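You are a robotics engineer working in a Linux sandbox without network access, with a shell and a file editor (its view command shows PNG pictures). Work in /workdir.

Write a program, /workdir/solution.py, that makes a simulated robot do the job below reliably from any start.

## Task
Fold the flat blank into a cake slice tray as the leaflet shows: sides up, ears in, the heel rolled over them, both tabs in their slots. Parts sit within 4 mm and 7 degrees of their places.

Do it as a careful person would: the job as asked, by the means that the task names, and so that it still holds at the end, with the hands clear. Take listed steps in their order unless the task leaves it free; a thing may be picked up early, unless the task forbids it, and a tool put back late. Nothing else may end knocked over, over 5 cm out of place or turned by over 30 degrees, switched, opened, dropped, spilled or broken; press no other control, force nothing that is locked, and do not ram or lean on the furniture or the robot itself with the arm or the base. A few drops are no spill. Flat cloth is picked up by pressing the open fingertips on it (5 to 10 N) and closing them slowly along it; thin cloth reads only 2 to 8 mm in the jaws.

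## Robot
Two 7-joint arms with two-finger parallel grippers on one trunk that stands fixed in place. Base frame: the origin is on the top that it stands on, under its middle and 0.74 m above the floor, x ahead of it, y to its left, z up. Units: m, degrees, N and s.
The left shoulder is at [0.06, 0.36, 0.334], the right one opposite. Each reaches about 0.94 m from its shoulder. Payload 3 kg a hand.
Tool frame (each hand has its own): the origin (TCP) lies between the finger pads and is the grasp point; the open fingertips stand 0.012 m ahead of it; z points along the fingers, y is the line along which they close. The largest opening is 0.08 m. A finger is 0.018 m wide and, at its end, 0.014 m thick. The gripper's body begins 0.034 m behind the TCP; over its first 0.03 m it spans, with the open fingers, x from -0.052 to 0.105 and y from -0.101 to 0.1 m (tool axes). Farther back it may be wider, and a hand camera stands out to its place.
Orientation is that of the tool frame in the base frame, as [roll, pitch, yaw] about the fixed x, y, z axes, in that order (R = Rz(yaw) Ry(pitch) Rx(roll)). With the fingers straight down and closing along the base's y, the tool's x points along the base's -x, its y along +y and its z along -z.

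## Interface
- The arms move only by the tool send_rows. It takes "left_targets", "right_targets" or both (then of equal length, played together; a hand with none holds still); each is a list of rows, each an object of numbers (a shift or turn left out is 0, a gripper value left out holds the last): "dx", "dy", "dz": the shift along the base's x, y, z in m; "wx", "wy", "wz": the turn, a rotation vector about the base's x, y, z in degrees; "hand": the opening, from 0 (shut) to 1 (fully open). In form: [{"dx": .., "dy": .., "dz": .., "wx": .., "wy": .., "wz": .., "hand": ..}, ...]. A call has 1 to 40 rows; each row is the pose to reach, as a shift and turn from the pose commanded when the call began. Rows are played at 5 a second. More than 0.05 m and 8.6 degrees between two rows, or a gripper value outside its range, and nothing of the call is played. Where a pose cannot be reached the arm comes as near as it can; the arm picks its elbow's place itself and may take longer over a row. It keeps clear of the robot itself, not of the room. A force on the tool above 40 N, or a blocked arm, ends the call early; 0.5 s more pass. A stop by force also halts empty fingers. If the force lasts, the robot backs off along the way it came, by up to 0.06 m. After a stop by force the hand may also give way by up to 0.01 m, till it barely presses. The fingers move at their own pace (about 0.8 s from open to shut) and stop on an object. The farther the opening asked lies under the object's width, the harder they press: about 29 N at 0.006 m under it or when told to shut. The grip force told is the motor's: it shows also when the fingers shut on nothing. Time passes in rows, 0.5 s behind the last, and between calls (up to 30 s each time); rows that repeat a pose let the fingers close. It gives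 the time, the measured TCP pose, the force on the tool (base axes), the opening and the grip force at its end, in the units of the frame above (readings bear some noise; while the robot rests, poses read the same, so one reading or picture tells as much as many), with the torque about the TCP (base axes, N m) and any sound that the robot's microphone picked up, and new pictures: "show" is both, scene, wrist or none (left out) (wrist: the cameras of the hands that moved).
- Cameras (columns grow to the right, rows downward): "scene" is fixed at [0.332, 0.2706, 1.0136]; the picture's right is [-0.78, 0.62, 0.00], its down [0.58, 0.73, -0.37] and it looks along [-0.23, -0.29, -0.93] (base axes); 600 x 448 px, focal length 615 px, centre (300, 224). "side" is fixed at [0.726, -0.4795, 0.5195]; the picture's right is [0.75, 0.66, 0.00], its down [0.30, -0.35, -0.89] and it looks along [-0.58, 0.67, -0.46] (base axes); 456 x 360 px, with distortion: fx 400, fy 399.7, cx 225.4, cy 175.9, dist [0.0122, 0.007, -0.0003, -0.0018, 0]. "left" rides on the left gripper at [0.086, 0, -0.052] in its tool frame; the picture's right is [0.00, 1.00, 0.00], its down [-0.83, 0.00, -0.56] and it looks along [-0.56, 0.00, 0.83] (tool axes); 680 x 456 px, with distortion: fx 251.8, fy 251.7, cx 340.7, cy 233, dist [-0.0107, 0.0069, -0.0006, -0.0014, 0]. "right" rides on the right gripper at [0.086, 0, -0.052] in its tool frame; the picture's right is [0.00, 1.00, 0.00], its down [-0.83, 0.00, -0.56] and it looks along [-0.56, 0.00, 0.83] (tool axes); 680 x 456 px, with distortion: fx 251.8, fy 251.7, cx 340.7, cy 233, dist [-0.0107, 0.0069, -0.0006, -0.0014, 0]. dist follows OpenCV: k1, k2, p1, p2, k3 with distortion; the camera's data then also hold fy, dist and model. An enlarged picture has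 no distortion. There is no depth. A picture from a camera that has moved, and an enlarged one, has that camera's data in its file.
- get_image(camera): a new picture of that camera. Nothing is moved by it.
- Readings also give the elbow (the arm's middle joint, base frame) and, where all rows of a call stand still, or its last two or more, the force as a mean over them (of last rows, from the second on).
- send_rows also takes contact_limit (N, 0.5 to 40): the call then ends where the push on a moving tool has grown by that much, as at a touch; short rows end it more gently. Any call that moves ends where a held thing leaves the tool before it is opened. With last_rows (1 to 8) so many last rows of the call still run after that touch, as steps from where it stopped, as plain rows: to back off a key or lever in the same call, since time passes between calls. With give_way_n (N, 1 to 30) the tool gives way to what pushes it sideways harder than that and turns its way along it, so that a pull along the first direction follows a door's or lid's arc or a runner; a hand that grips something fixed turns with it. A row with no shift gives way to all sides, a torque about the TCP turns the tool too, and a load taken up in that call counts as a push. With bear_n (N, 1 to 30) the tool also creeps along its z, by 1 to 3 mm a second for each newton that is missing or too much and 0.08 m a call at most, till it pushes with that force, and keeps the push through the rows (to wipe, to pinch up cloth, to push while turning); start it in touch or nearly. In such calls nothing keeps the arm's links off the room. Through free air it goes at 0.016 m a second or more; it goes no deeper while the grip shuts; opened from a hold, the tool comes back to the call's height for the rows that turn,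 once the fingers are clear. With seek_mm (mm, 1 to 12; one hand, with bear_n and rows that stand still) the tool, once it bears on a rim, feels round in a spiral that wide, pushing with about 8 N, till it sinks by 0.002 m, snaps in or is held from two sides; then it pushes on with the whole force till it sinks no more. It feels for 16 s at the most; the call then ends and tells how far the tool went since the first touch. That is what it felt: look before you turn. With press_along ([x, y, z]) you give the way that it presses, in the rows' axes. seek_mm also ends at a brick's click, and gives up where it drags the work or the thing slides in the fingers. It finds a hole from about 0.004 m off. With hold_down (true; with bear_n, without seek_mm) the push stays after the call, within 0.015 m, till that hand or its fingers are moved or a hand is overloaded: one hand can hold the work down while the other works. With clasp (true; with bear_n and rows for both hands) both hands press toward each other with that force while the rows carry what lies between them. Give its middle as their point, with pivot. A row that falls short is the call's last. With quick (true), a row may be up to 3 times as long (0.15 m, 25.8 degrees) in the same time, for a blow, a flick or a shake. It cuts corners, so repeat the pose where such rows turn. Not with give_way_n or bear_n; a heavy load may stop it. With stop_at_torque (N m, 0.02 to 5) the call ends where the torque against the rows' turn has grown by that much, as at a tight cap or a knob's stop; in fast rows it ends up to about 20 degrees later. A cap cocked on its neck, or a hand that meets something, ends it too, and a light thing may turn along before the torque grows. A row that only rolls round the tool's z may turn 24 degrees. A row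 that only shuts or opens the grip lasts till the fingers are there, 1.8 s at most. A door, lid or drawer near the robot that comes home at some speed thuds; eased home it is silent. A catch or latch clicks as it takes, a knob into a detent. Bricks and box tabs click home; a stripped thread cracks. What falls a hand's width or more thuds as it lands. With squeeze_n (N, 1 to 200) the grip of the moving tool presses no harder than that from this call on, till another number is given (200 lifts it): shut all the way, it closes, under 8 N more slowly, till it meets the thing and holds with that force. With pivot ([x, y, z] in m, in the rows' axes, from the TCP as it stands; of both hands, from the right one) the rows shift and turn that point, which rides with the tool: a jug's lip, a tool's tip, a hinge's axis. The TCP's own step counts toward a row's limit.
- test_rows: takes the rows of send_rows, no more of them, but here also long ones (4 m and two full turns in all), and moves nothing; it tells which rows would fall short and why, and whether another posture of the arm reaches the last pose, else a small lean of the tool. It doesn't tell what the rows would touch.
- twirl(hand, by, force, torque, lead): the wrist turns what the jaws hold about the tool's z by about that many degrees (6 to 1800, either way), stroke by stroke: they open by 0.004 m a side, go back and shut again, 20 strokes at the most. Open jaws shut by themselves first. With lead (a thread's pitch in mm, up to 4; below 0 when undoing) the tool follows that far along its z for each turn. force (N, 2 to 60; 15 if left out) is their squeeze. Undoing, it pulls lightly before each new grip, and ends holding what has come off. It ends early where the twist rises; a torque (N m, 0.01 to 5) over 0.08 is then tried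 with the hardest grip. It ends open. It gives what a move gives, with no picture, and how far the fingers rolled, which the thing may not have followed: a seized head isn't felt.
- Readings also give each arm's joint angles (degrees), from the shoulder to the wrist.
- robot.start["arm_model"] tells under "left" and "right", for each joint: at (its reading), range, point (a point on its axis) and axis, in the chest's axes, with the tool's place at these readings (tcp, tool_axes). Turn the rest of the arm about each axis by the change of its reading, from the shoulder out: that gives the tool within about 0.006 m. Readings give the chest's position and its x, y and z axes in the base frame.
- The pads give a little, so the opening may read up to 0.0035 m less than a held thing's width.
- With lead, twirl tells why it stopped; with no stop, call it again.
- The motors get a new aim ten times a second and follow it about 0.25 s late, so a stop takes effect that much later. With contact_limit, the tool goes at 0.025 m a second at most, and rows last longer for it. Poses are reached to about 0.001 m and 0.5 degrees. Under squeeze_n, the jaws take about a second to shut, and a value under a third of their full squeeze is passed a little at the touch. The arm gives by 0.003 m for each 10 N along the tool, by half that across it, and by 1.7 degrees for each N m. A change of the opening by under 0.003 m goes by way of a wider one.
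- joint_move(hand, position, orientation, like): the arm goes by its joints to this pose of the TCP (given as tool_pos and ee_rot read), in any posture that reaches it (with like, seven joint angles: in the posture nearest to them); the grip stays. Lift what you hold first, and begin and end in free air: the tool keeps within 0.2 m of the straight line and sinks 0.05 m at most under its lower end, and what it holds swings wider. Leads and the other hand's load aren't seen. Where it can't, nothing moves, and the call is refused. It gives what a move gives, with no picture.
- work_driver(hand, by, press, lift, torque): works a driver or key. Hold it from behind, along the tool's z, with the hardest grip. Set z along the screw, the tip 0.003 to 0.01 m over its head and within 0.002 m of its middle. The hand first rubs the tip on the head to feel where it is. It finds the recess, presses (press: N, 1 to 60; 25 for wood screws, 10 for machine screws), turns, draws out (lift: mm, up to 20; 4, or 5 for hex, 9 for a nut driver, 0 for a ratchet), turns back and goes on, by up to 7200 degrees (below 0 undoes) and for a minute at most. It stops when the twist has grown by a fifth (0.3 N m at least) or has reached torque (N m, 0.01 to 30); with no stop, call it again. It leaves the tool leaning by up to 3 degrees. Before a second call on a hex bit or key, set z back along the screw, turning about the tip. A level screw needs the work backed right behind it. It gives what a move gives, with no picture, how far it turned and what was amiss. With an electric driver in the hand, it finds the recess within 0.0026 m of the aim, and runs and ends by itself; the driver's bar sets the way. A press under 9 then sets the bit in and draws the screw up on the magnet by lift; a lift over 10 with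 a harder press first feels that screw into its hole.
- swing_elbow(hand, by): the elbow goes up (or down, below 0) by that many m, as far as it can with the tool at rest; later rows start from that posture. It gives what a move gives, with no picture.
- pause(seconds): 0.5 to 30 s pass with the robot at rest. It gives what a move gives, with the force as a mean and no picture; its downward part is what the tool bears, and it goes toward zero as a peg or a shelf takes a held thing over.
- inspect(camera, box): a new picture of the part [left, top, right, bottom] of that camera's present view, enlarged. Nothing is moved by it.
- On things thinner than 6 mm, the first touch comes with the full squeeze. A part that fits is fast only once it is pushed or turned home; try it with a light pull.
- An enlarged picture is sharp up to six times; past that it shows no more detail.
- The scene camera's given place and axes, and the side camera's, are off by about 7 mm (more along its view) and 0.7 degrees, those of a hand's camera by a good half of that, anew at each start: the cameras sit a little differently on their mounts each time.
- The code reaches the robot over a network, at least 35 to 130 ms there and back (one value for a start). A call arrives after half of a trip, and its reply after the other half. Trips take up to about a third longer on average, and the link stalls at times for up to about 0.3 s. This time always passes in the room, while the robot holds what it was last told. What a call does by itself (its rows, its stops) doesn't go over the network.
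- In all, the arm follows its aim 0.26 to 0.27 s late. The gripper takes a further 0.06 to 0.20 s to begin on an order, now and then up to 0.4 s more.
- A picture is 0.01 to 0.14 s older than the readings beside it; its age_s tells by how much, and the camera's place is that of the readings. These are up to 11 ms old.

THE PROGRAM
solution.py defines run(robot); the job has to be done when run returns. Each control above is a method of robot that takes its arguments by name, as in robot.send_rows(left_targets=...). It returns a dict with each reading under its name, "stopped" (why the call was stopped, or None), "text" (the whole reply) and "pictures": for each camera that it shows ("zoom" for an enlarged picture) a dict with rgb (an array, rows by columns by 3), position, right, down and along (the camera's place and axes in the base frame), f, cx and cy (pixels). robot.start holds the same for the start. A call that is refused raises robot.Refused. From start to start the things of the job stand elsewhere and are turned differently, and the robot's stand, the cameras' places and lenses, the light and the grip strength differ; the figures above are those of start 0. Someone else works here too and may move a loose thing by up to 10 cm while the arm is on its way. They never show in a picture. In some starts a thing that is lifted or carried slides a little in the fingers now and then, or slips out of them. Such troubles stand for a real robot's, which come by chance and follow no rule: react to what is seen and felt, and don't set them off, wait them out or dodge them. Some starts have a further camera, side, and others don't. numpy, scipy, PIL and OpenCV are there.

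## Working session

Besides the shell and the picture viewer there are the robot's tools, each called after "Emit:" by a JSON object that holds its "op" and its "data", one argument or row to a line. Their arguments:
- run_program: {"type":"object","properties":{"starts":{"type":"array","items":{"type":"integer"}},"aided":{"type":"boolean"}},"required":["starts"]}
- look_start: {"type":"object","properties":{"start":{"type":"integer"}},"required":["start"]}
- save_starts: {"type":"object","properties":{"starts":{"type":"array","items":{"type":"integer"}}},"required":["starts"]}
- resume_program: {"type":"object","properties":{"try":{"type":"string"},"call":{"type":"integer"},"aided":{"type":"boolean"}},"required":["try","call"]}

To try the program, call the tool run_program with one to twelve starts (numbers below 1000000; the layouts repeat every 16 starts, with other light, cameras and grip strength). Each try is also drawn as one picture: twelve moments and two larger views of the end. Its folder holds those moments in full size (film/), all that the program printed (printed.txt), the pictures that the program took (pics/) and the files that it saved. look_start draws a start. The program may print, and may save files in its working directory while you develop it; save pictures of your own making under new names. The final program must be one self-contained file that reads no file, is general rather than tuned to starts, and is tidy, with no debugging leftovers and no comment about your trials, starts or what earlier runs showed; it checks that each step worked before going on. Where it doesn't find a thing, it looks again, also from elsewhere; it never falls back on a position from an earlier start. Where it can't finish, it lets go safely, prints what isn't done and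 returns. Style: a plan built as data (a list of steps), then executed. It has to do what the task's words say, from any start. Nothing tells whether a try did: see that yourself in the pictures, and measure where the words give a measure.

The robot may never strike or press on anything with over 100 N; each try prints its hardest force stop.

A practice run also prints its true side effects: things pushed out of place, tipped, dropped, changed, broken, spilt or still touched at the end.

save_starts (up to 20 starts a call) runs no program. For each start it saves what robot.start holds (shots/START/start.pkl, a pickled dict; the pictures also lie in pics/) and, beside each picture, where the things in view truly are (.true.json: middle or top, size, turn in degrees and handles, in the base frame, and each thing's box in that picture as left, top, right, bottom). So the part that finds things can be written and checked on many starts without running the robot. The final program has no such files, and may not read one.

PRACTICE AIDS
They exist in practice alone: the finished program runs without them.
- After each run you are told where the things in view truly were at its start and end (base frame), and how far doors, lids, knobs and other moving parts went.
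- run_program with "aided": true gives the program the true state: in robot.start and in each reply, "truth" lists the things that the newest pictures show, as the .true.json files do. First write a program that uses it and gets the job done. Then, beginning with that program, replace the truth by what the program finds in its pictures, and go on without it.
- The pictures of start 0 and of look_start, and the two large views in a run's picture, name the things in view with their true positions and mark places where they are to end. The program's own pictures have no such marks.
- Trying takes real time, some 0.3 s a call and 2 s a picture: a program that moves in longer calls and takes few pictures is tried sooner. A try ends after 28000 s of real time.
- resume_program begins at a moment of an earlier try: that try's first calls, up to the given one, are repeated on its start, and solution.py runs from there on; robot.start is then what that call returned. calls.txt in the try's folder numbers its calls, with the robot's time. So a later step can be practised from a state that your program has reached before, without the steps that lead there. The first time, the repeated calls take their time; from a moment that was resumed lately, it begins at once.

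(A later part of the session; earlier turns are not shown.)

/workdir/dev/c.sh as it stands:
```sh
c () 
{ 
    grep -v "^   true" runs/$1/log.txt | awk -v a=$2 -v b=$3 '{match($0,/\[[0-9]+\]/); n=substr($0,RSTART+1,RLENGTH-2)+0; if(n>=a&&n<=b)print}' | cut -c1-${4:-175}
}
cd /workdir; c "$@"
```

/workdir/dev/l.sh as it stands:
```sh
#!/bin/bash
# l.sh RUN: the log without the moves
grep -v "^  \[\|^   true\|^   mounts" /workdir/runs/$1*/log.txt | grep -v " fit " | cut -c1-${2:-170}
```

Emit:
{"op": "run_program", "data": {
  "starts": [2,11,12,13],
  "aided": true
}}

```text
start 2: the program ran to its end; ended at 204 s after 89 calls; force stops 0; side effects: none; picture: runs/069_start2/film.png
truly, at the start (base frame, m): cake slice blank middle [0.086, -0.157, 0.001], turned -87.0 degrees; leaflet middle [0.376, -0.102, 0.133], turned -85.0 degrees
truly, at the end (base frame, m): cake slice blank middle [0.18, -0.066, 0.001], turned -20.0 degrees; cake slice blank left side middle [0.129, -0.037, 0.001], turned to 0.0 degrees (shut 90.0, open 0.0); cake slice blank right side middle [0.237, -0.076, 0.001], turned to -0.0 degrees (shut 90.0, open 0.0); cake slice blank left ear middle [0.061, -0.128, 0.001], turned to 0.2 degrees (shut 107.0, open 0.0); cake slice blank heel wall middle [0.14, -0.177, 0.001], turned to -0.0 degrees (shut 90.0, open 0.0); cake slice blank right ear middle [0.232, -0.189, 0.001], turned to 0.2 degrees (shut 107.0, open 0.0); cake slice blank wall top middle [0.129, -0.208, 0.001], turned to 0.1 degrees (shut 90.0, open 0.0); leaflet middle [0.376, -0.102, 0.133], turned -85.0 degrees; cake slice blank inner wall middle [0.119, -0.236, 0.001], turned to 0.0 degrees (shut 90.0, open 0.0)
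truly, parts that move: cake slice blank left side turns from 90 (shut) to 0 (open) degrees: -0 at the start, -0 to -0 on the way, 0 at the end; cake slice blank right side turns from 90 (shut) to 0 (open) degrees: -0 at the start, -0 to -0 on the way, -0 at the end; cake slice blank left ear turns from 107 (shut) to 0 (open) degrees: -0 at the start, -0 to 0.2 on the way, 0.2 at the end; cake slice blank heel wall turns from 90 (shut) to 0 (open) degrees: -0 at the start, -0 to 0.2 on the way, -0 at the end; cake slice blank right ear turns from 107 (shut) to 0 (open) degrees: -0 at the start, -0 to 0.2 on the way, 0.2 at the end; cake slice blank wall top turns from 90 (shut) to 0 (open) degrees: -0 at the start, -0 to 0.1 on the way, 0.1 at the end; cake slice blank inner wall turns from 90 (shut) to 0 (open) degrees: -0 at the start, -0 to -0 on the way, 0 at the end
[53] fold the left side up: the right arm has no free way
[81] REFUSED joint_move was refused: it found no way there; nothing moved {'left': [-12, 34, 74, 151, -63, 34, -1], 'right': [0, -40, 0, 135, 0, 85, 0]} left [-31.0, 40.0, 89.0, 164.0, -72.0, 42.0, -3.0] [0.135 0.049 0.102]
[81] REFUSED joint_move was refused: it found no way there; nothing moved {'left': [-12, 34, 74, 151, -63, 34, -1], 'right': [0, -40, 0, 135, 0, 85, 0]} left [-31.0, 40.0, 89.0, 164.0, -72.0, 42.0, -3.0] [0.135 0.049 0.102]
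[82] REFUSED joint_move was refused: it found no way there; nothing moved {'left': [-21, 35, 81, 158, -66, 37, -3], 'right': [0, -40, 0, 135, 0, 85, 0]} left [-31.0, 40.0, 89.0, 164.0, -72.0, 42.0, -3.0] [0.135 0.049 0.102]
[83] REFUSED joint_move was refused: it found no way there; nothing moved {'left': [-23, 36, 83, 158, -65, 38, -4], 'right': [0, -40, 0, 135, 0, 85, 0]} left [-31.0, 40.0, 89.0, 164.0, -72.0, 42.0, -3.0] [0.135 0.049 0.102]
[83] REFUSED joint_move was refused: it found no way there; nothing moved {'left': [-23, 36, 83, 158, -65, 38, -4], 'right': [0, -40, 0, 135, 0, 85, 0]} left [-31.0, 40.0, 89.0, 164.0, -72.0, 42.0, -3.0] [0.135 0.049 0.102]
[83] REFUSED joint_move was refused: it found no way there; nothing moved {'left': [-23, 36, 83, 158, -65, 38, -4], 'right': [0, -40, 0, 135, 0, 85, 0]} left [-31.0, 40.0, 89.0, 164.0, -72.0, 42.0, -3.0] [0.135 0.049 0.102]
[83] fold the left side up: the left arm does not get to its posture
[83] not done: fold the left side up; fold the right side up; turn the left ear in; turn the right ear in; raise the heel wall; roll the heel over the ears; press the tabs into their slots; let go and see that the tray holds

start 11: the program ran to its end; ended at 679 s after 330 calls; force stops 0; side effects: none; picture: runs/069_start11/film.png
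truly, at the start (base frame, m): cake slice blank middle [0.197, 0.027, 0.001], turned -52.0 degrees; leaflet middle [0.476, -0.068, 0.133], turned -90.0 degrees; cake slice blank right side middle [0.241, -0.012, 0.001], turned to -0.0 degrees (shut 90.0, open 0.0); cake slice blank right ear middle [0.175, -0.104, 0.001], turned to -0.0 degrees (shut 107.0, open 0.0)
truly, at the end (base frame, m): cake slice blank middle [0.346, 0.16, 0.001], turned -25.0 degrees; cake slice blank wall top middle [0.31, 0.083, 0.061], turned to 87.3 degrees (shut 90.0, open 0.0); cake slice blank heel wall middle [0.309, 0.081, 0.031], turned to 89.3 degrees (shut 90.0, open 0.0); cake slice blank inner wall middle [0.311, 0.085, 0.034], turned to 92.0 degrees (shut 90.0, open 0.0); cake slice blank left ear middle [0.28, 0.097, 0.03], turned to 106.9 degrees (shut 107.0, open 0.0); cake slice blank right side middle [0.372, 0.149, 0.031], turned to 91.1 degrees (shut 90.0, open 0.0); cake slice blank left side middle [0.321, 0.173, 0.031], turned to 90.6 degrees (shut 90.0, open 0.0); leaflet middle [0.476, -0.068, 0.133], turned -90.0 degrees
truly, parts that move: cake slice blank right side turns from 90 (shut) to 0 (open) degrees: -0 at the start, -0 to 117.2 on the way, 91.1 at the end; cake slice blank right ear turns from 107 (shut) to 0 (open) degrees: -0 at the start, -0 to 107.4 on the way, 107 at the end; cake slice blank left side turns from 90 (shut) to 0 (open) degrees: -0 at the start, -0 to 117.7 on the way, 90.6 at the end; cake slice blank heel wall turns from 90 (shut) to 0 (open) degrees: -0 at the start, -0.1 to 90.9 on the way, 89.3 at the end; cake slice blank wall top turns from 90 (shut) to 0 (open) degrees: -0 at the start, -0.2 to 103 on the way, 87.3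 at the end; cake slice blank left ear turns from 107 (shut) to 0 (open) degrees: -0 at the start, -0 to 107.3 on the way, 106.9 at the end; cake slice blank inner wall turns from 90 (shut) to 0 (open) degrees: -0 at the start, -0 to 102.1 on the way, 92 at the end
[252] let go and see that the tray holds: the card is not where it was
[330] the tray is folded

start 12: the program ran to its end; ended at 514 s after 245 calls; force stops 0; side effects: none; picture: runs/069_start12/film.png
truly, at the start (base frame, m): cake slice blank middle [0.219, 0.007, 0.001], turned -61.0 degrees; leaflet middle [0.525, -0.005, 0.133], turned -90.0 degrees
truly, at the end (base frame, m): cake slice blank middle [0.31, 0.113, 0.001], turned 11.0 degrees; cake slice blank wall top middle [0.326, 0.029, 0.061], turned to 87.8 degrees (shut 90.0, open 0.0); cake slice blank heel wall middle [0.326, 0.027, 0.031], turned to 90.0 degrees (shut 90.0, open 0.0); cake slice blank inner wall middle [0.325, 0.032, 0.033], turned to 91.5 degrees (shut 90.0, open 0.0); cake slice blank left ear middle [0.293, 0.023, 0.031], turned to 106.9 degrees (shut 107.0, open 0.0); cake slice blank right ear middle [0.359, 0.035, 0.031], turned to 106.9 degrees (shut 107.0, open 0.0); cake slice blank right side middle [0.339, 0.12, 0.031], turned to 88.3 degrees (shut 90.0, open 0.0); cake slice blank left side middle [0.281, 0.108, 0.031], turned to 88.6 degrees (shut 90.0, open 0.0); leaflet middle [0.525, -0.005, 0.133], turned -90.0 degrees
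truly, parts that move: cake slice blank right side turns from 90 (shut) to 0 (open) degrees: -0 at the start, -0 to 118 on the way, 88.3 at the end; cake slice blank left side turns from 90 (shut) to 0 (open) degrees: -0 at the start, -0 to 120.1 on the way, 88.6 at the end; cake slice blank right ear turns from 107 (shut) to 0 (open) degrees: -0 at the start, -0 to 107.1 on the way, 106.9 at the end; cake slice blank heel wall turns from 90 (shut) to 0 (open) degrees: -0 at the start, -0.1 to 90.7 on the way, 90 at the end; cake slice blank left ear turns from 107 (shut) to 0 (open) degrees: -0 at the start, -0 to 107.2 on the way, 106.9 at the end; cake slice blank wall top turns from 90 (shut) to 0 (open) degrees: -0 at the start, -0 to 102.8 on the way, 87.8 at the end; cake slice blank inner wall turns from 90 (shut) to 0 (open) degrees: -0 at the start, -0 to 99.9 on the way, 91.5 at the end
[245] the tray is folded

start 13: the program ran to its end; ended at 671 s after 311 calls; force stops 0; side effects: none; picture: runs/069_start13/film.png
truly, at the start (base frame, m): cake slice blank middle [0.249, -0.129, 0.001], turned 172.0 degrees; leaflet middle [0.484, -0.117, 0.133], turned -89.0 degrees; cake slice blank left ear middle [0.352, -0.044, 0.001], turned to -0.0 degrees (shut 107.0, open 0.0); cake slice blank left side middle [0.304, -0.147, 0.001], turned to -0.0 degrees (shut 90.0, open 0.0); cake slice blank heel wall middle [0.266, -0.012, 0.001], turned to -0.0 degrees (shut 90.0, open 0.0); cake slice blank wall top middle [0.27, 0.02, 0.001], turned to -0.0 degrees (shut 90.0, open 0.0); cake slice blank inner wall middle [0.275, 0.05, 0.001], turned to -0.0 degrees (shut 90.0, open 0.0); cake slice blank right side middle [0.19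, -0.131, 0.001], turned to -0.0 degrees (shut 90.0, open 0.0); cake slice blank right ear middle [0.173, -0.019, 0.001], turned to -0.0 degrees (shut 107.0, open 0.0)
truly, at the end (base frame, m): cake slice blank middle [0.368, 0.166, 0.001], turned -27.0 degrees; cake slice blank wall top middle [0.328, 0.09, 0.061], turned to 88.5 degrees (shut 90.0, open 0.0); cake slice blank heel wall middle [0.327, 0.088, 0.031], turned to 89.5 degrees (shut 90.0, open 0.0); cake slice blank inner wall middle [0.33, 0.093, 0.033], turned to 90.8 degrees (shut 90.0, open 0.0); cake slice blank left ear middle [0.299, 0.106, 0.03], turned to 106.9 degrees (shut 107.0, open 0.0); cake slice blank right ear middle [0.357, 0.075, 0.03], turned to 107.0 degrees (shut 107.0, open 0.0); cake slice blank right side middle [0.393, 0.154, 0.031], turned to 90.9 degrees (shut 90.0, open 0.0); cake slice blank left side middle [0.343, 0.18, 0.031], turned to 89.8 degrees (shut 90.0, open 0.0); leaflet middle [0.485, -0.117, 0.133], turned -89.0 degrees
truly, parts that move: cake slice blank left ear turns from 107 (shut) to 0 (open) degrees: -0 at the start, -0 to 107.2 on the way, 106.9 at the end; cake slice blank left side turns from 90 (shut) to 0 (open) degrees: -0 at the start, -0 to 117.4 on the way, 89.8 at the end; cake slice blank heel wall turns from 90 (shut) to 0 (open) degrees: -0 at the start, -0.1 to 90.3 on the way, 89.5 at the end; cake slice blank wall top turns from 90 (shut) to 0 (open) degrees: -0 at the start, -0 to 103.8 on the way, 88.5 at the end; cake slice blank inner wall turns from 90 (shut) to 0 (open) degrees: -0 at the start, -0 to 102.5 on the way, 90.8 at the end; cake slice blank right side turns from 90 (shut) to 0 (open) degrees: -0 at the start, -0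 to 120.2 on the way, 90.9 at the end; cake slice blank right ear turns from 107 (shut) to 0 (open) degrees: -0 at the start, -0 to 122.6 on the way, 107 at the end
[130] turn the left ear in: the right hand falls short of its way
[217] turn the right ear in: the ear does not stay in
[311] the tray is folded
```

```bash
cd /workdir; dev/l.sh 069_start2 220; dev/c.sh 069_start2 20 90 200 | awk '!/ fit /||!s[$1]++'
```

```text
== [0] find the blank and the leaflet t 7
[3] leaflet [ 0.285 -0.115] 4 score 0.71
[3] find_card [ 0.005 -0.16   2.   ] score 0.93
[3] find_card [ 0.005 -0.16   2.   ] score 0.93
== [3] measure the blank and the cameras t 18
[7] find_card [-0.001 -0.163  2.667] score 0.94
[26] find_card [-0.001 -0.163  2.667] score 0.94
[28] leaflet [ 0.28  -0.115] 5 score 0.92
== [28] fold the left side up t 89
[28] setup L of 1: None t 90
[28] setup L of 30133: ease 11 merit -6 [ 0.054 -0.155] 30 tip left 90 way 1 [[-20, 27, 82, 157, -57, 32, -55], [85, 11, 20, 164, 147, -6, 17]] t 144
[28] leg left way 15/20 steps 6/6 to [ 0.054 -0.155] 30 q [29, 33, 55, 135, -46, 45, -165]
[43] setup L of 1: ease 3 merit -20 [ 0.045 -0.15 ] 25 tip left 90 way 1 [[-8, 7, 75, 160, -22, 20, -84], [87, 12, 21, 164, 147, -7, 25]] t 199
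[43] leg left way 18/20 steps 2/2 to [ 0.054 -0.155] 30 q [30, 34, 45, 131, -65, 30, -99]
[52] setup L of 1: ease 11 merit -4 [ 0.053 -0.153] 29 tip left 90 way 1 [[-21, 27, 81, 157, -57, 32, -56], [85, 11, 20, 164, 147, -6, 18]] t 214
fold the left side up: the right arm has no free way
[55] leaflet [ 0.28 -0.11] 4 score 0.92
== [57] fold the left side up t 262
[57] setup L of 1: ease 1 merit -26 [ 0.052 -0.154] 29 tip left 90 way 3 [[-20, 27, 81, 157, -57, 32, -56], [91, 11, 19, 165, 147, -6, 23]] t 262
[57] setup L of 30133: ease 7 merit -11 [ 0.15  -0.148] 70 tip left -90 way 11 [[-31, 40, 89, 164, -72, 42, -3], [40, 19, -5, 157, -133, -18, 8]] t 295
[57] leg left way 18/20 steps 7/10 to [ 0.105 -0.146] 60 q [19, 42, 57, 130, -74, 39, -92]
[68] setup L of 1: None t 337
[68] leg left way 9/20 steps 5/5 to [ 0.15  -0.148] 70 q [27, 37, 51, 135, -57, 24, -2]
[80] setup L of 1: ease 7 merit -10 [ 0.15  -0.148] 70 tip left -90 way 11 [[-31, 40, 89, 164, -72, 42, -3], [40, 19, -5, 157, -133, -18, 8]] t 363
REFUSED joint_move was refused: it found no way there; nothing moved {'left': [-12, 34, 74, 151, -63, 34, -1], 'right': [0, -40, 0, 135, 0, 85, 0]} left [-31.0, 40.0, 89.0, 164.0, -72.0, 42.0, -3.0] [0.135 0.049 0.102]
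REFUSED joint_move was refused: it found no way there; nothing moved {'left': [-12, 34, 74, 151, -63, 34, -1], 'right': [0, -40, 0, 135, 0, 85, 0]} left [-31.0, 40.0, 89.0, 164.0, -72.0, 42.0, -3.0] [0.135 0.049 0.102]
REFUSED joint_move was refused: it found no way there; nothing moved {'left': [-21, 35, 81, 158, -66, 37, -3], 'right': [0, -40, 0, 135, 0, 85, 0]} left [-31.0, 40.0, 89.0, 164.0, -72.0, 42.0, -3.0] [0.135 0.049 0.102]
REFUSED joint_move was refused: it found no way there; nothing moved {'left': [-23, 36, 83, 158, -65, 38, -4], 'right': [0, -40, 0, 135, 0, 85, 0]} left [-31.0, 40.0, 89.0, 164.0, -72.0, 42.0, -3.0] [0.135 0.049 0.102]
REFUSED joint_move was refused: it found no way there; nothing moved {'left': [-23, 36, 83, 158, -65, 38, -4], 'right': [0, -40, 0, 135, 0, 85, 0]} left [-31.0, 40.0, 89.0, 164.0, -72.0, 42.0, -3.0] [0.135 0.049 0.102]
REFUSED joint_move was refused: it found no way there; nothing moved {'left': [-23, 36, 83, 158, -65, 38, -4], 'right': [0, -40, 0, 135, 0, 85, 0]} left [-31.0, 40.0, 89.0, 164.0, -72.0, 42.0, -3.0] [0.135 0.049 0.102]
fold the left side up: the left arm does not get to its posture
not done: fold the left side up; fold the right side up; turn the left ear in; turn the right ear in; raise the heel wall; roll the heel over the ears; press the tabs into their slots; let go and see that the tray holds
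  [20] join r n0 p 153.1 153.1 189.7 F 0.0 0.1 0.9 g 79.9/0 q [37, -24, 44, 160, 25, 42, -152] dq 2
  [22] join r n0 p 200.8 113.0 103.5 F 0.5 0.4 -0.4 g 79.9/0 q [-1, -7, 73, 159, 1, 34, -124] dq 1
  [23] join r n0 p 217.1 151.5 119.8 F 0.1 -0.6 -0.2 g 79.9/0 q [-38, 12, 100, 157, -28, 28, -93] dq 4
  [25] join r n0 p 116.4 225.0 150.1 F 0.2 -0.1 1.2 g 79.9/0 q [-12, 28, 91, 148, -44, 43, -94] dq 1
[26] find_card [-0.001 -0.163  2.667] score 0.94
[28] fit -0.0020 -0.1611 2.9 moved [-0.773 1.493] 0.2 folds [0 0 0 0 0 0 0] agree 6.02 407 stray 0.00 doubt 0.2 0.4 0.1 | err -0.6 0.3 -0.1 true [0 0 0 0 0 0 0]
[28] leaflet [ 0.28  -0.115] 5 score 0.92
== [28] fold the left side up t 89
[28] setup L of 1: None t 90
[28] setup L of 30133: ease 11 merit -6 [ 0.054 -0.155] 30 tip left 90 way 1 [[-20, 27, 82, 157, -57, 32, -55], [85, 11, 20, 164, 147, -6, 17]] t 144
[28] leg left way 15/20 steps 6/6 to [ 0.054 -0.155] 30 q [29, 33, 55, 135, -46, 45, -165]
  [29] join r n0 p 344.3 106.8 282.4 F 0.5 0.7 0.9 g 79.9/0 q [2, -18, 60, 137, -22, 68, -50] dq 1
  [30] join r n0 p 417.0 -62.8 380.0 F -0.7 0.8 -0.4 g 79.9/0 q [0, -29, 30, 136, -10, 76, -26] dq 0
  [31] join r n0 p 390.9 -219.5 457.9 F -0.1 0.0 -0.3 g 79.9/0 q [0, -40, 0, 135, 0, 85, 0] dq 0
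  [32] join l n0 p 391.5 181.9 362.2 F -0.3 -0.4 0.3 g 80.1/0 q [21, -22, 30, 135, -13, 63, -48] dq 1
  [33] join l n0 p 299.2 95.0 183.0 F 0.2 -0.2 0.3 g 80.1/0 q [25, 6, 42, 135, -29, 54, -107] dq 0
  [34] join l n0 p 94.5 57.5 60.5 F 0.5 -0.5 -0.1 g 80.1/0 q [29, 33, 55, 135, -46, 45, -166] dq 0
[35] fit -0.0005 -0.1615 3.1 moved [ 1.537 -0.498] 0.2 folds [0 0 0 0 0 0 0] agree 0.40 65 stray 0.00 doubt 0.3 0.2 0.1 | err 0.9 0.2 0.1 true [0 0 0 0 0 0 0]
  [36] send l n4 p 96.7 56.8 5.7 F -0.6 0.6 -0.1 g 80.1/0
  [37] send l n1 p 96.3 57.9 3.9 F 0.6 -0.0 0.0 g 80.1/0
  [38] send l n1 p 96.3 57.8 3.6 F 0.9 1.2 5.8 g 80.1/0
  [39] send l n1 p 96.3 57.8 3.6 F 1.0 3.9 9.0 g 80.1/0
  [40] send l n18 p 113.6 97.5 3.4 F -2.2 -2.0 8.3 g 80.1/0
  [41] send l n1 p 98.0 59.9 3.8 F -0.3 -0.4 1.7 g 80.1/0
  [42] send l n4 p 97.6 58.0 91.2 F -0.1 -0.2 0.3 g 80.1/0
[43] fit 0.0455 -0.1505 25.4 moved [-3.237 7.688] -3.9 folds [0 0 0 0 0 0 0] agree 0.44 64 stray 0.00 doubt 0.2 0.2 0.1 | err -0.4 0.3 -0.6 true [0 0 0 0 0 0 0]
[43] setup L of 1: ease 3 merit -20 [ 0.045 -0.15 ] 25 tip left 90 way 1 [[-8, 7, 75, 160, -22, 20, -84], [87, 12, 21, 164, 147, -7, 25]] t 199
[43] leg left way 18/20 steps 2/2 to [ 0.054 -0.155] 30 q [30, 34, 45, 131, -65, 30, -99]
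  [44] join l n0 p 95.5 -58.5 60.7 F -0.7 -0.2 -0.3 g 80.1/0 q [31, 33, 45, 131, -64, 30, -99] dq 1
[45] fit 0.0459 -0.1495 25.4 moved [0.847 0.726] -0.1 folds [0 0 0 0 0 0 0] agree 0.94 106 stray 0.00 doubt 0.2 0.1 0.1 | err 0.4 1.0 -0.6 true [0 0 0 0 0 0 0]
  [46] send l n4 p 95.6 -57.4 5.3 F -0.2 -0.9 -1.4 g 80.1/0
  [47] send l n1 p 95.7 -57.1 3.6 F 0.5 1.8 0.7 g 80.1/0
  [48] send l n1 p 94.9 -58.2 3.6 F -0.0 0.7 7.7 g 80.1/0
  [49] send l n3 p 102.8 -57.8 3.5 F -3.5 0.5 8.0 g 80.0/0
  [50] send l n1 p 96.5 -57.8 3.6 F -0.2 0.6 0.7 g 80.1/0
  [51] send l n4 p 97.0 -57.8 90.5 F 0.5 0.4 0.2 g 80.1/0
[52] fit 0.0530 -0.1530 29.0 moved [0.889 0.02 ] -0.3 folds [0 0 0 0 0 0 0] agree 0.98 92 stray 0.00 doubt 0.2 0.2 0.1 | err 0.6 0.2 0.0 true [0 0 0 0 0 0 0]
[52] setup L of 1: ease 11 merit -4 [ 0.053 -0.153] 29 tip left 90 way 1 [[-21, 27, 81, 157, -57, 32, -56], [85, 11, 20, 164, 147, -6, 18]] t 214
  [53] join l n0 p 180.1 81.8 89.7 F -0.8 1.4 0.9 g 80.1/0 q [-21, 26, 81, 157, -57, 31, -57] dq 1
[55] leaflet [ 0.28 -0.11] 4 score 0.92
[57] fit 0.0521 -0.1535 29.0 moved [-0.99 0.002] -0.1 folds [0 0 0 0 0 0 0] agree 1.11 73 stray 0.00 doubt 0.2 0.2 0.1 | err -0.3 0.1 -0.0 true [0 0 0 0 0 0 0]
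== [57] fold the left side up t 262
[57] setup L of 1: ease 1 merit -26 [ 0.052 -0.154] 29 tip left 90 way 3 [[-20, 27, 81, 157, -57, 32, -56], [91, 11, 19, 165, 147, -6, 23]] t 262
[57] setup L of 30133: ease 7 merit -11 [ 0.15  -0.148] 70 tip left -90 way 11 [[-31, 40, 89, 164, -72, 42, -3], [40, 19, -5, 157, -133, -18, 8]] t 295
[57] leg left way 18/20 steps 7/10 to [ 0.105 -0.146] 60 q [19, 42, 57, 130, -74, 39, -92]
  [58] join l n0 p 94.6 -58.0 60.2 F -0.6 -0.1 -0.2 g 80.1/0 q [20, 41, 56, 130, -73, 38, -93] dq 1
[59] fit 0.0540 -0.1529 29.1 moved [ 1.946 -0.362] 0.1 folds [0 0 0 0 0 0 0] agree 0.97 108 stray 0.00 doubt 0.2 0.1 0.1 | err 1.6 -0.1 0.1 true [0 0 0 0 0 0 0]
  [60] send l n4 p 95.8 -57.8 7.5 F 0.3 0.4 -0.5 g 80.1/0
  [61] send l n1 p 96.0 -57.8 5.2 F 0.6 0.0 0.9 g 80.1/0
  [62] send l n1 p 95.8 -58.1 3.6 F -0.4 -0.3 2.0 g 80.1/0
  [63] send l n1 p 95.7 -58.1 3.5 F 1.2 2.0 7.4 g 80.1/0
  [64] send l n1 p 95.7 -58.1 3.4 F 1.0 1.3 11.0 g 80.1/0
  [65] send l n23 p 157.8 -19.5 3.5 F -2.5 -1.7 11.2 g 79.4/0
  [66] send l n1 p 98.7 -58.3 3.8 F 1.1 -0.1 1.5 g 79.9/0
  [67] send l n4 p 97.4 -58.9 91.5 F -0.7 0.4 1.1 g 80.0/0
[68] fit 0.0931 -0.1358 53.7 moved [ 4.152 13.627] -6.0 folds [0 0 0 0 0 0 0] agree 0.98 92 stray 0.00 doubt 0.2 0.2 0.1 | err -0.1 1.3 -0.3 true [0 0 0 0 0 0 0]
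[68] setup L of 1: None t 337
[68] leg left way 9/20 steps 5/5 to [ 0.15  -0.148] 70 q [27, 37, 51, 135, -57, 24, -2]
  [69] join l n0 p 8.5 -21.5 80.5 F -0.6 -1.0 0.0 g 80.0/0 q [22, 32, 54, 137, -57, 28, -30] dq 2
  [70] join l n0 p -15.4 -4.3 67.5 F 0.1 0.4 0.0 g 80.0/0 q [27, 35, 52, 136, -56, 24, -10] dq 1
  [71] join l n0 p -20.2 0.1 59.6 F 0.0 0.5 0.1 g 80.0/0 q [29, 36, 50, 135, -55, 23, -4] dq 2
[72] fit 0.0933 -0.1363 53.5 moved [-0.248 -0.516] -0.2 folds [0 0 0 0 0 0 0] agree 0.58 73 stray 0.00 doubt 0.2 0.3 0.2 | err -0.3 0.5 -0.5 true [0 0 0 0 0 0 0]
  [73] send l n4 p -20.4 0.8 7.1 F 0.9 0.0 0.1 g 80.0/0
  [74] send l n1 p -19.8 0.2 5.3 F -0.2 -0.0 -0.4 g 80.0/0
  [75] send l n1 p -19.9 -0.0 3.6 F 0.4 -0.5 2.4 g 80.0/0
  [76] send l n1 p -20.5 -0.4 3.7 F 2.0 1.6 9.4 g 80.0/0
  [77] send l n18 p 3.0 -57.3 3.6 F -2.2 2.0 6.4 g 80.0/0
  [78] send l n1 p -19.0 -1.6 3.7 F -1.4 0.3 2.3 g 80.0/0
  [79] send l n4 p -16.5 -1.7 89.1 F 0.6 -0.3 0.0 g 80.0/0
[80] fit 0.1499 -0.1484 70.1 moved [ 0.887 -2.012] -0.1 folds [0 0 0 0 0 0 0] agree 0.59 73 stray 0.00 doubt 0.2 0.3 0.2 | err -0.2 0.3 0.1 true [0 0 0 0 0 0 0]
[80] setup L of 1: ease 7 merit -10 [ 0.15  -0.148] 70 tip left -90 way 11 [[-31, 40, 89, 164, -72, 42, -3], [40, 19, -5, 157, -133, -18, 8]] t 363
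  [81] join l n0 p 120.8 19.4 82.7 F 0.2 -0.2 0.3 g 80.0/0 q [-12, 34, 74, 151, -63, 34, -1] dq 2
  [82] join l n0 p 151.5 53.0 84.3 F -0.5 0.3 -0.6 g 80.0/0 q [-21, 35, 81, 158, -66, 37, -3] dq 2
  [83] send l n1 p 151.2 53.0 89.9 F 0.3 0.5 0.3 g 80.0/0
```

View /workdir/runs/069_start2/film.png

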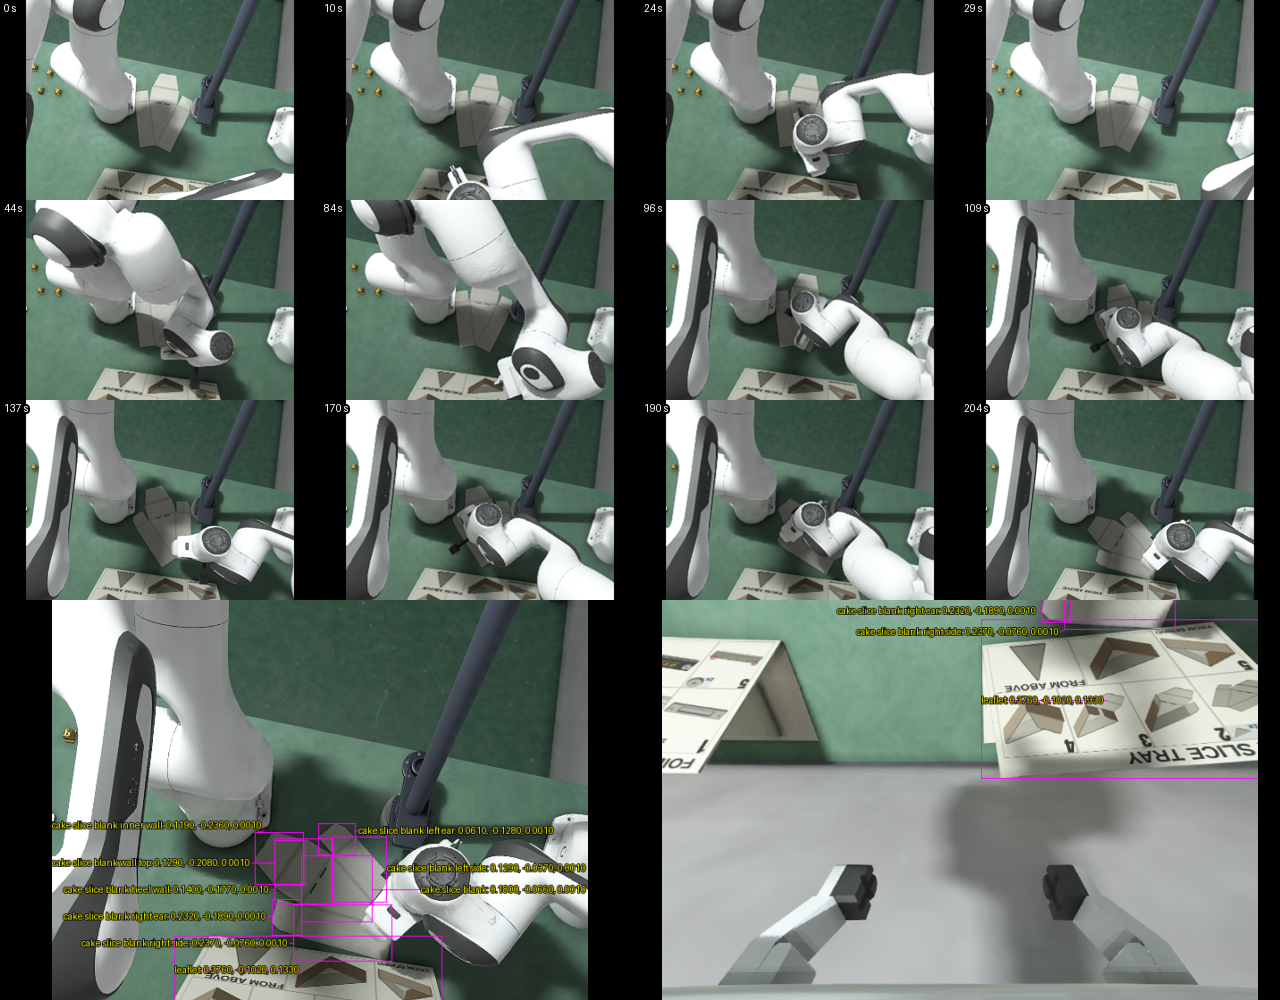

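```bash
cd /workdir; dev/c.sh 069_start11 228 330 210 | grep -v "join " | awk '!/ fit /||s[$1]++<3' | cut -c1-200 | head -90
```

```text
  [228] send l n1 p 171.5 1.1 14.2 F 1.4 0.5 9.4 g 20.6/1
  [229] send l n1 p 171.4 1.0 14.1 F 2.4 1.3 14.2 g 20.6/1
  [230] send l n1 p 171.2 0.8 14.0 F 3.1 0.6 18.3 g 21.0/1
[232] fit 0.3070 0.0816 62.5 moved [ 6.715 -1.475] 1.0 folds [ 88 88 106 106 58 76 19] agree 0.45 63 stray 0.02 doubt 0.4 0.4 0.2 | err -2.7 -0.7 0.5 true [ 88 88 104 104 58 84 16]
[232] fit 0.3090 0.0837 62.6 moved [ 9.523 -2.302] 1.1 folds [ 89 89 106 106 0 0 0] agree 0.38 49 stray 0.33 doubt 1.0 0.9 0.2 | err 0.1 -1.4 0.6 true [ 88 88 104 104 58 84 16]
[232] fit 0.3090 0.0837 62.6 moved [ 9.523 -2.302] 1.1 folds [ 89 89 106 106 0 14 6] agree 0.38 49 stray 0.35 doubt 1.0 0.9 0.2 | err 0.1 -1.4 0.6 true [ 88 88 104 104 58 84 16]
== [232] roll the heel over the ears t 913
  [233] send r n3 p -11.1 -0.3 56.7 F -0.5 0.9 0.4 g 69.5/0
  [234] send r n21 p 7.6 0.8 31.8 F 2.8 0.7 1.9 g 17.2/2
== [234] press the tabs into their slots t 927
  [235] send r n1 p 5.3 0.1 32.7 F 9.0 -0.0 -2.0 g 18.6/5
  [236] send r n12 p 1.5 -0.6 34.8 F 11.7 1.0 -0.7 g 11.6/14
  [237] send r n12 p 0.2 -0.2 34.6 F 7.7 -0.6 4.5 g 8.6/15
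  [238] send r n12 p -0.5 -0.3 33.5 F 6.5 -1.4 4.8 g 6.8/14
  [239] send r n5 p -0.2 -0.4 33.6 F 0.0 0.4 1.2 g 29.9/0
  [240] send r n2 p -2.7 0.3 72.6 F 0.5 0.4 -0.6 g 29.9/0
  [241] send r n1 p 2.4 -0.7 72.4 F -0.4 -0.4 0.5 g 0.0/18
  [242] send r n1 p 2.9 0.7 64.0 F -0.4 0.4 -0.4 g 0.0/18
  [243] send r n1 p 3.2 0.7 62.1 F -0.1 -0.3 3.5 g 0.0/18 TEXT ['heard: click, click']
  [244] send r n1 p 3.5 0.7 62.0 F -0.3 0.4 5.2 g 0.0/18
  [245] send r n1 p 3.4 0.7 62.0 F -0.8 1.7 7.5 g 0.0/19
  [246] send r n1 p 3.6 0.6 61.9 F -1.7 1.1 8.8 g 0.0/18
== [246] let go and see that the tray holds t 961
  [247] send r n1 p 3.0 0.6 62.1 F -0.6 0.5 3.3 g 0.0/18
  [248] send r n1 p 3.0 0.6 62.2 F -0.8 0.2 1.4 g 0.0/18
  [249] send r n4 p 2.3 0.6 140.0 F -0.0 0.2 -0.6 g 0.0/18
  [250] send r n4 p -80.4 1.0 140.9 F 0.2 0.5 0.3 g 0.0/18
[252] fit 0.3072 0.0787 62.0 moved [-2.497 -1.589] -0.5 folds [ 87 89 106 106 90 90 90] agree 0.31 36 stray 0.06 doubt 0.5 0.3 0.3 | err -2.6 -1.7 -0.0 true [ 88 88 107 107 90 87 92]
[252] fit 0.3094 0.0816 62.7 moved [ 1.121 -2.151] 0.1 folds [ 87 89 106 106 0 0 0] agree 0.23 32 stray 0.25 doubt 1.0 1.3 0.2 | err 1.0 -1.3 0.7 true [ 88 88 107 107 90 87 92]
[252] fit 0.3094 0.0816 62.7 moved [ 1.121 -2.151] 0.1 folds [ 87 89 106 106 0 14 6] agree 0.23 32 stray 0.26 doubt 1.0 1.3 0.2 | err 1.0 -1.3 0.7 true [ 88 88 107 107 90 87 92]
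[252] find_card [ 0.305  0.078 62.532] score 0.23
[252] find_card [ 0.254  0.105 46.532] score 0.11
[252] find_card [  0.435  -0.244 108.   ] score 0.22
[252] find_card [  0.449   0.144 266.667] score 0.14
  [253] send l n1 p 164.2 0.4 14.8 F 0.4 0.2 -0.6 g 20.7/1
  [254] send l n5 p 164.2 0.1 15.0 F -0.2 -0.2 0.0 g 79.7/0
  [255] send l n1 p 164.2 0.1 20.2 F 0.6 0.3 0.8 g 79.7/0
  [256] send l n2 p 198.8 -0.7 19.4 F -0.6 0.8 -0.6 g 79.7/0
  [257] send l n3 p 199.6 -0.4 89.8 F -0.7 -0.5 0.0 g 79.7/0
[259] leaflet [ 0.381 -0.062] -1 score 0.62
[261] fit 0.3077 0.0800 62.4 moved [-1.132 -1.379] -0.1 folds [72 78 96 97 92 90 90] agree 0.59 42 stray 0.36 doubt 0.6 1.0 0.3 | err -2.1 -1.3 -0.6 true [ 88 88 107 107 90 87 92]
[261] fit 0.3088 0.0834 62.7 moved [ 2.405 -0.796] 0.2 folds [74 78 89 89 0 0 0] agree 0.43 30 stray 0.52 doubt 0.4 1.0 0.2 | err 1.4 -0.2 -0.3 true [ 88 88 107 107 90 87 92]
[261] fit 0.3087 0.0831 62.7 moved [ 2.059 -0.843] 0.2 folds [74 78 90 88 1 15 7] agree 0.48 34 stray 0.55 doubt 0.4 1.0 0.2 | err 1.1 -0.3 -0.3 true [ 88 88 107 107 90 87 92]
[261] find_card [ 0.304  0.061 30.532] score 0.07
[261] find_card [ 0.337  0.066 66.532] score 0.08
[261] find_card [  0.298   0.15  318.   ] score 0.17
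[261] find_card [ 0.377 -0.196  2.   ] score 0.15
[267] find_card [ 0.303  0.078 57.333] score 0.25
[270] fit 0.3056 0.0827 62.9 moved [0.338 1.688] 0.3 folds [101 88 105 102 90 90 90] agree 0.38 31 stray 0.00 doubt 0.5 0.4 0.4 | err -0.6 2.4 -0.1 true [ 88 88 107 107 90 87 92]
[270] fit 0.3050 0.0802 63.1 moved [-2.184 1.139] 0.6 folds [101 87 88 88 0 0 0] agree 0.20 14 stray 0.46 doubt 3.8 0.8 0.5 | err -3.1 2.3 0.1 true [ 88 88 107 107 90 87 92]
[270] fit 0.3050 0.0802 63.1 moved [-2.184 1.139] 0.6 folds [101 87 88 88 0 14 6] agree 0.20 14 stray 0.46 doubt 3.8 0.8 0.5 | err -3.1 2.3 0.1 true [ 88 88 107 107 90 87 92]
== [270] raise the heel wall t 1051
[270] setup heel of 1: ease 10 merit -1 [0.306 0.083] 63 tip left 90 way 0 [[-27, -2, 45, 165, 6, 17, -105], [76, -1, -15, 151, -1, 30, 88]] t 1051
[270] setup heel of 30133: ease 10 merit -1 [0.306 0.083] 63 tip left 90 way 0 [[-27, -2, 45, 165, 6, 17, -105], [76, -1, -15, 151, -1, 30, 88]] t 1097
[278] fit 0.3033 0.0817 63.0 moved [-1.902 1.611] 0.1 folds [100 87 107 101 90 90 90] agree 0.83 68 stray 0.02 doubt 0.5 0.4 0.2 | err -2.5 4.2 -0.0 true [ 88 88 107 107 90 87 92]
  [279] send l n4 p 200.4 -0.3 18.8 F -0.4 -0.2 1.1 g 79.7/0
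  [280] send l n5 p 164.3 0.4 20.4 F 0.6 -0.3 -0.8 g 79.7/0
  [281] send l n5 p 164.4 0.3 20.0 F -0.3 0.6 1.2 g 17.9/11
  [282] send l n5 p 164.3 0.3 19.9 F -0.3 0.3 -0.5 g 43.6/0
  [283] send l n1 p 164.6 0.2 23.2 F 1.4 -0.5 -1.0 g 43.6/0
  [284] send l n1 p 164.5 0.2 19.6 F 0.0 1.3 0.7 g 43.6/0
  [285] send l n1 p 164.8 0.2 17.2 F -0.7 0.8 -0.6 g 43.6/0
  [286] send l n1 p 164.5 0.2 14.6 F -0.2 -0.0 2.4 g 43.6/0
  [287] send l n1 p 164.5 -0.0 14.3 F -0.3 1.4 11.5 g 43.6/0
  [288] send l n1 p 164.4 -0.2 14.3 F -0.1 2.1 15.3 g 43.6/0
[290] fit 0.3058 0.0801 64.3 moved [-0.361 -2.992] 1.3 folds [ 75 69 107 101 89 90 90] agree 0.36 32 stray 0.24 doubt 1.1 0.5 0.2 | err -2.9 1.1 0.3 true [ 91 91 107 107 89 87 92]
[290] fit 0.3090 0.0840 64.2 moved [ 4.63 -4.033] 1.3 folds [ 75 74 107 101 0 0 0] agree 0.24 29 stray 0.40 doubt 1.0 1.4 0.3 | err 2.1 -0.2 0.2 true [ 91 91 107 107 89 87 92]
[290] fit 0.3090 0.0840 64.2 moved [ 4.63 -4.033] 1.3 folds [ 75 74 107 101 0 14 6] agree 0.24 29 stray 0.40 doubt 1.0 1.4 0.3 | err 2.1 -0.2 0.2 true [ 91 91 107 107 89 87 92]
[290] find_card [ 0.357  0.035 38.953] score 0.04
[290] find_card [ 0.303  0.076 62.953] score 0.11
  [291] send r n11 p -144.4 12.4 7.0 F 0.9 0.1 0.0 g 0.0/18
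  [292] send r n40 p -48.4 -0.1 77.0 F -0.2 -0.3 0.6 g 14.7/0
  [293] send r n23 p -10.7 -0.2 57.8 F -0.1 0.4 0.7 g 70.4/0
  [294] send l n1 p 172.1 4.7 22.8 F 0.4 0.6 -0.3 g 43.6/0
  [295] send l n5 p 172.2 4.5 22.8 F -0.4 0.5 0.0 g 17.6/12
  [296] send l n5 p 172.2 4.5 22.8 F 0.9 0.1 -0.5 g 20.8/0
  [297] send l n1 p 171.7 4.5 20.6 F -0.4 0.2 -0.6 g 20.8/0
  [298] send l n1 p 172.0 4.4 17.6 F 0.5 -0.3 0.9 g 20.8/0
  [299] send l n1 p 172.1 4.5 14.7 F -0.1 -0.4 0.3 g 20.8/0
  [300] send l n1 p 172.0 4.3 14.3 F 0.3 2.1 12.4 g 20.8/0
  [301] send l n1 p 172.1 3.9 14.3 F 0.9 1.6 15.2 g 20.8/0
  [302] send l n1 p 172.0 3.7 14.0 F 2.5 -0.0 19.2 g 20.8/0
[304] fit 0.3091 0.0808 64.9 moved [8.779 1.536] 0.9 folds [ 90 92 106 106 56 77 19] agree 0.40 49 stray 0.16 doubt 0.7 0.7 0.2 | err -0.8 -0.6 0.9 true [ 91 91 107 107 89 88 92]
[304] fit 0.3093 0.0809 64.9 moved [8.966 1.346] 0.8 folds [ 90 92 106 106 0 0 0] agree 0.40 49 stray 0.36 doubt 0.9 0.9 0.2 | err -0.6 -0.8 0.9 true [ 91 91 107 107 89 88 92]
[304] fit 0.3093 0.0809 64.9 moved [8.966 1.346] 0.8 folds [ 90 92 106 106 0 14 6] agree 0.40 49 stray 0.37 doubt 0.9 0.9 0.2 | err -0.6 -0.8 0.9 true [ 91 91 107 107 89 88 92]
== [304] roll the heel over the ears t 1205
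  [305] send r n3 p -11.2 0.3 56.5 F 0.1 0.0 0.6 g 70.4/0
  [306] send r n21 p 6.9 -0.5 31.3 F 0.6 -0.3 -0.6 g 16.4/0
== [306] press the tabs into their slots t 1218
  [307] send r n1 p 3.0 1.0 34.2 F -0.3 0.3 0.6 g 16.4/0
```

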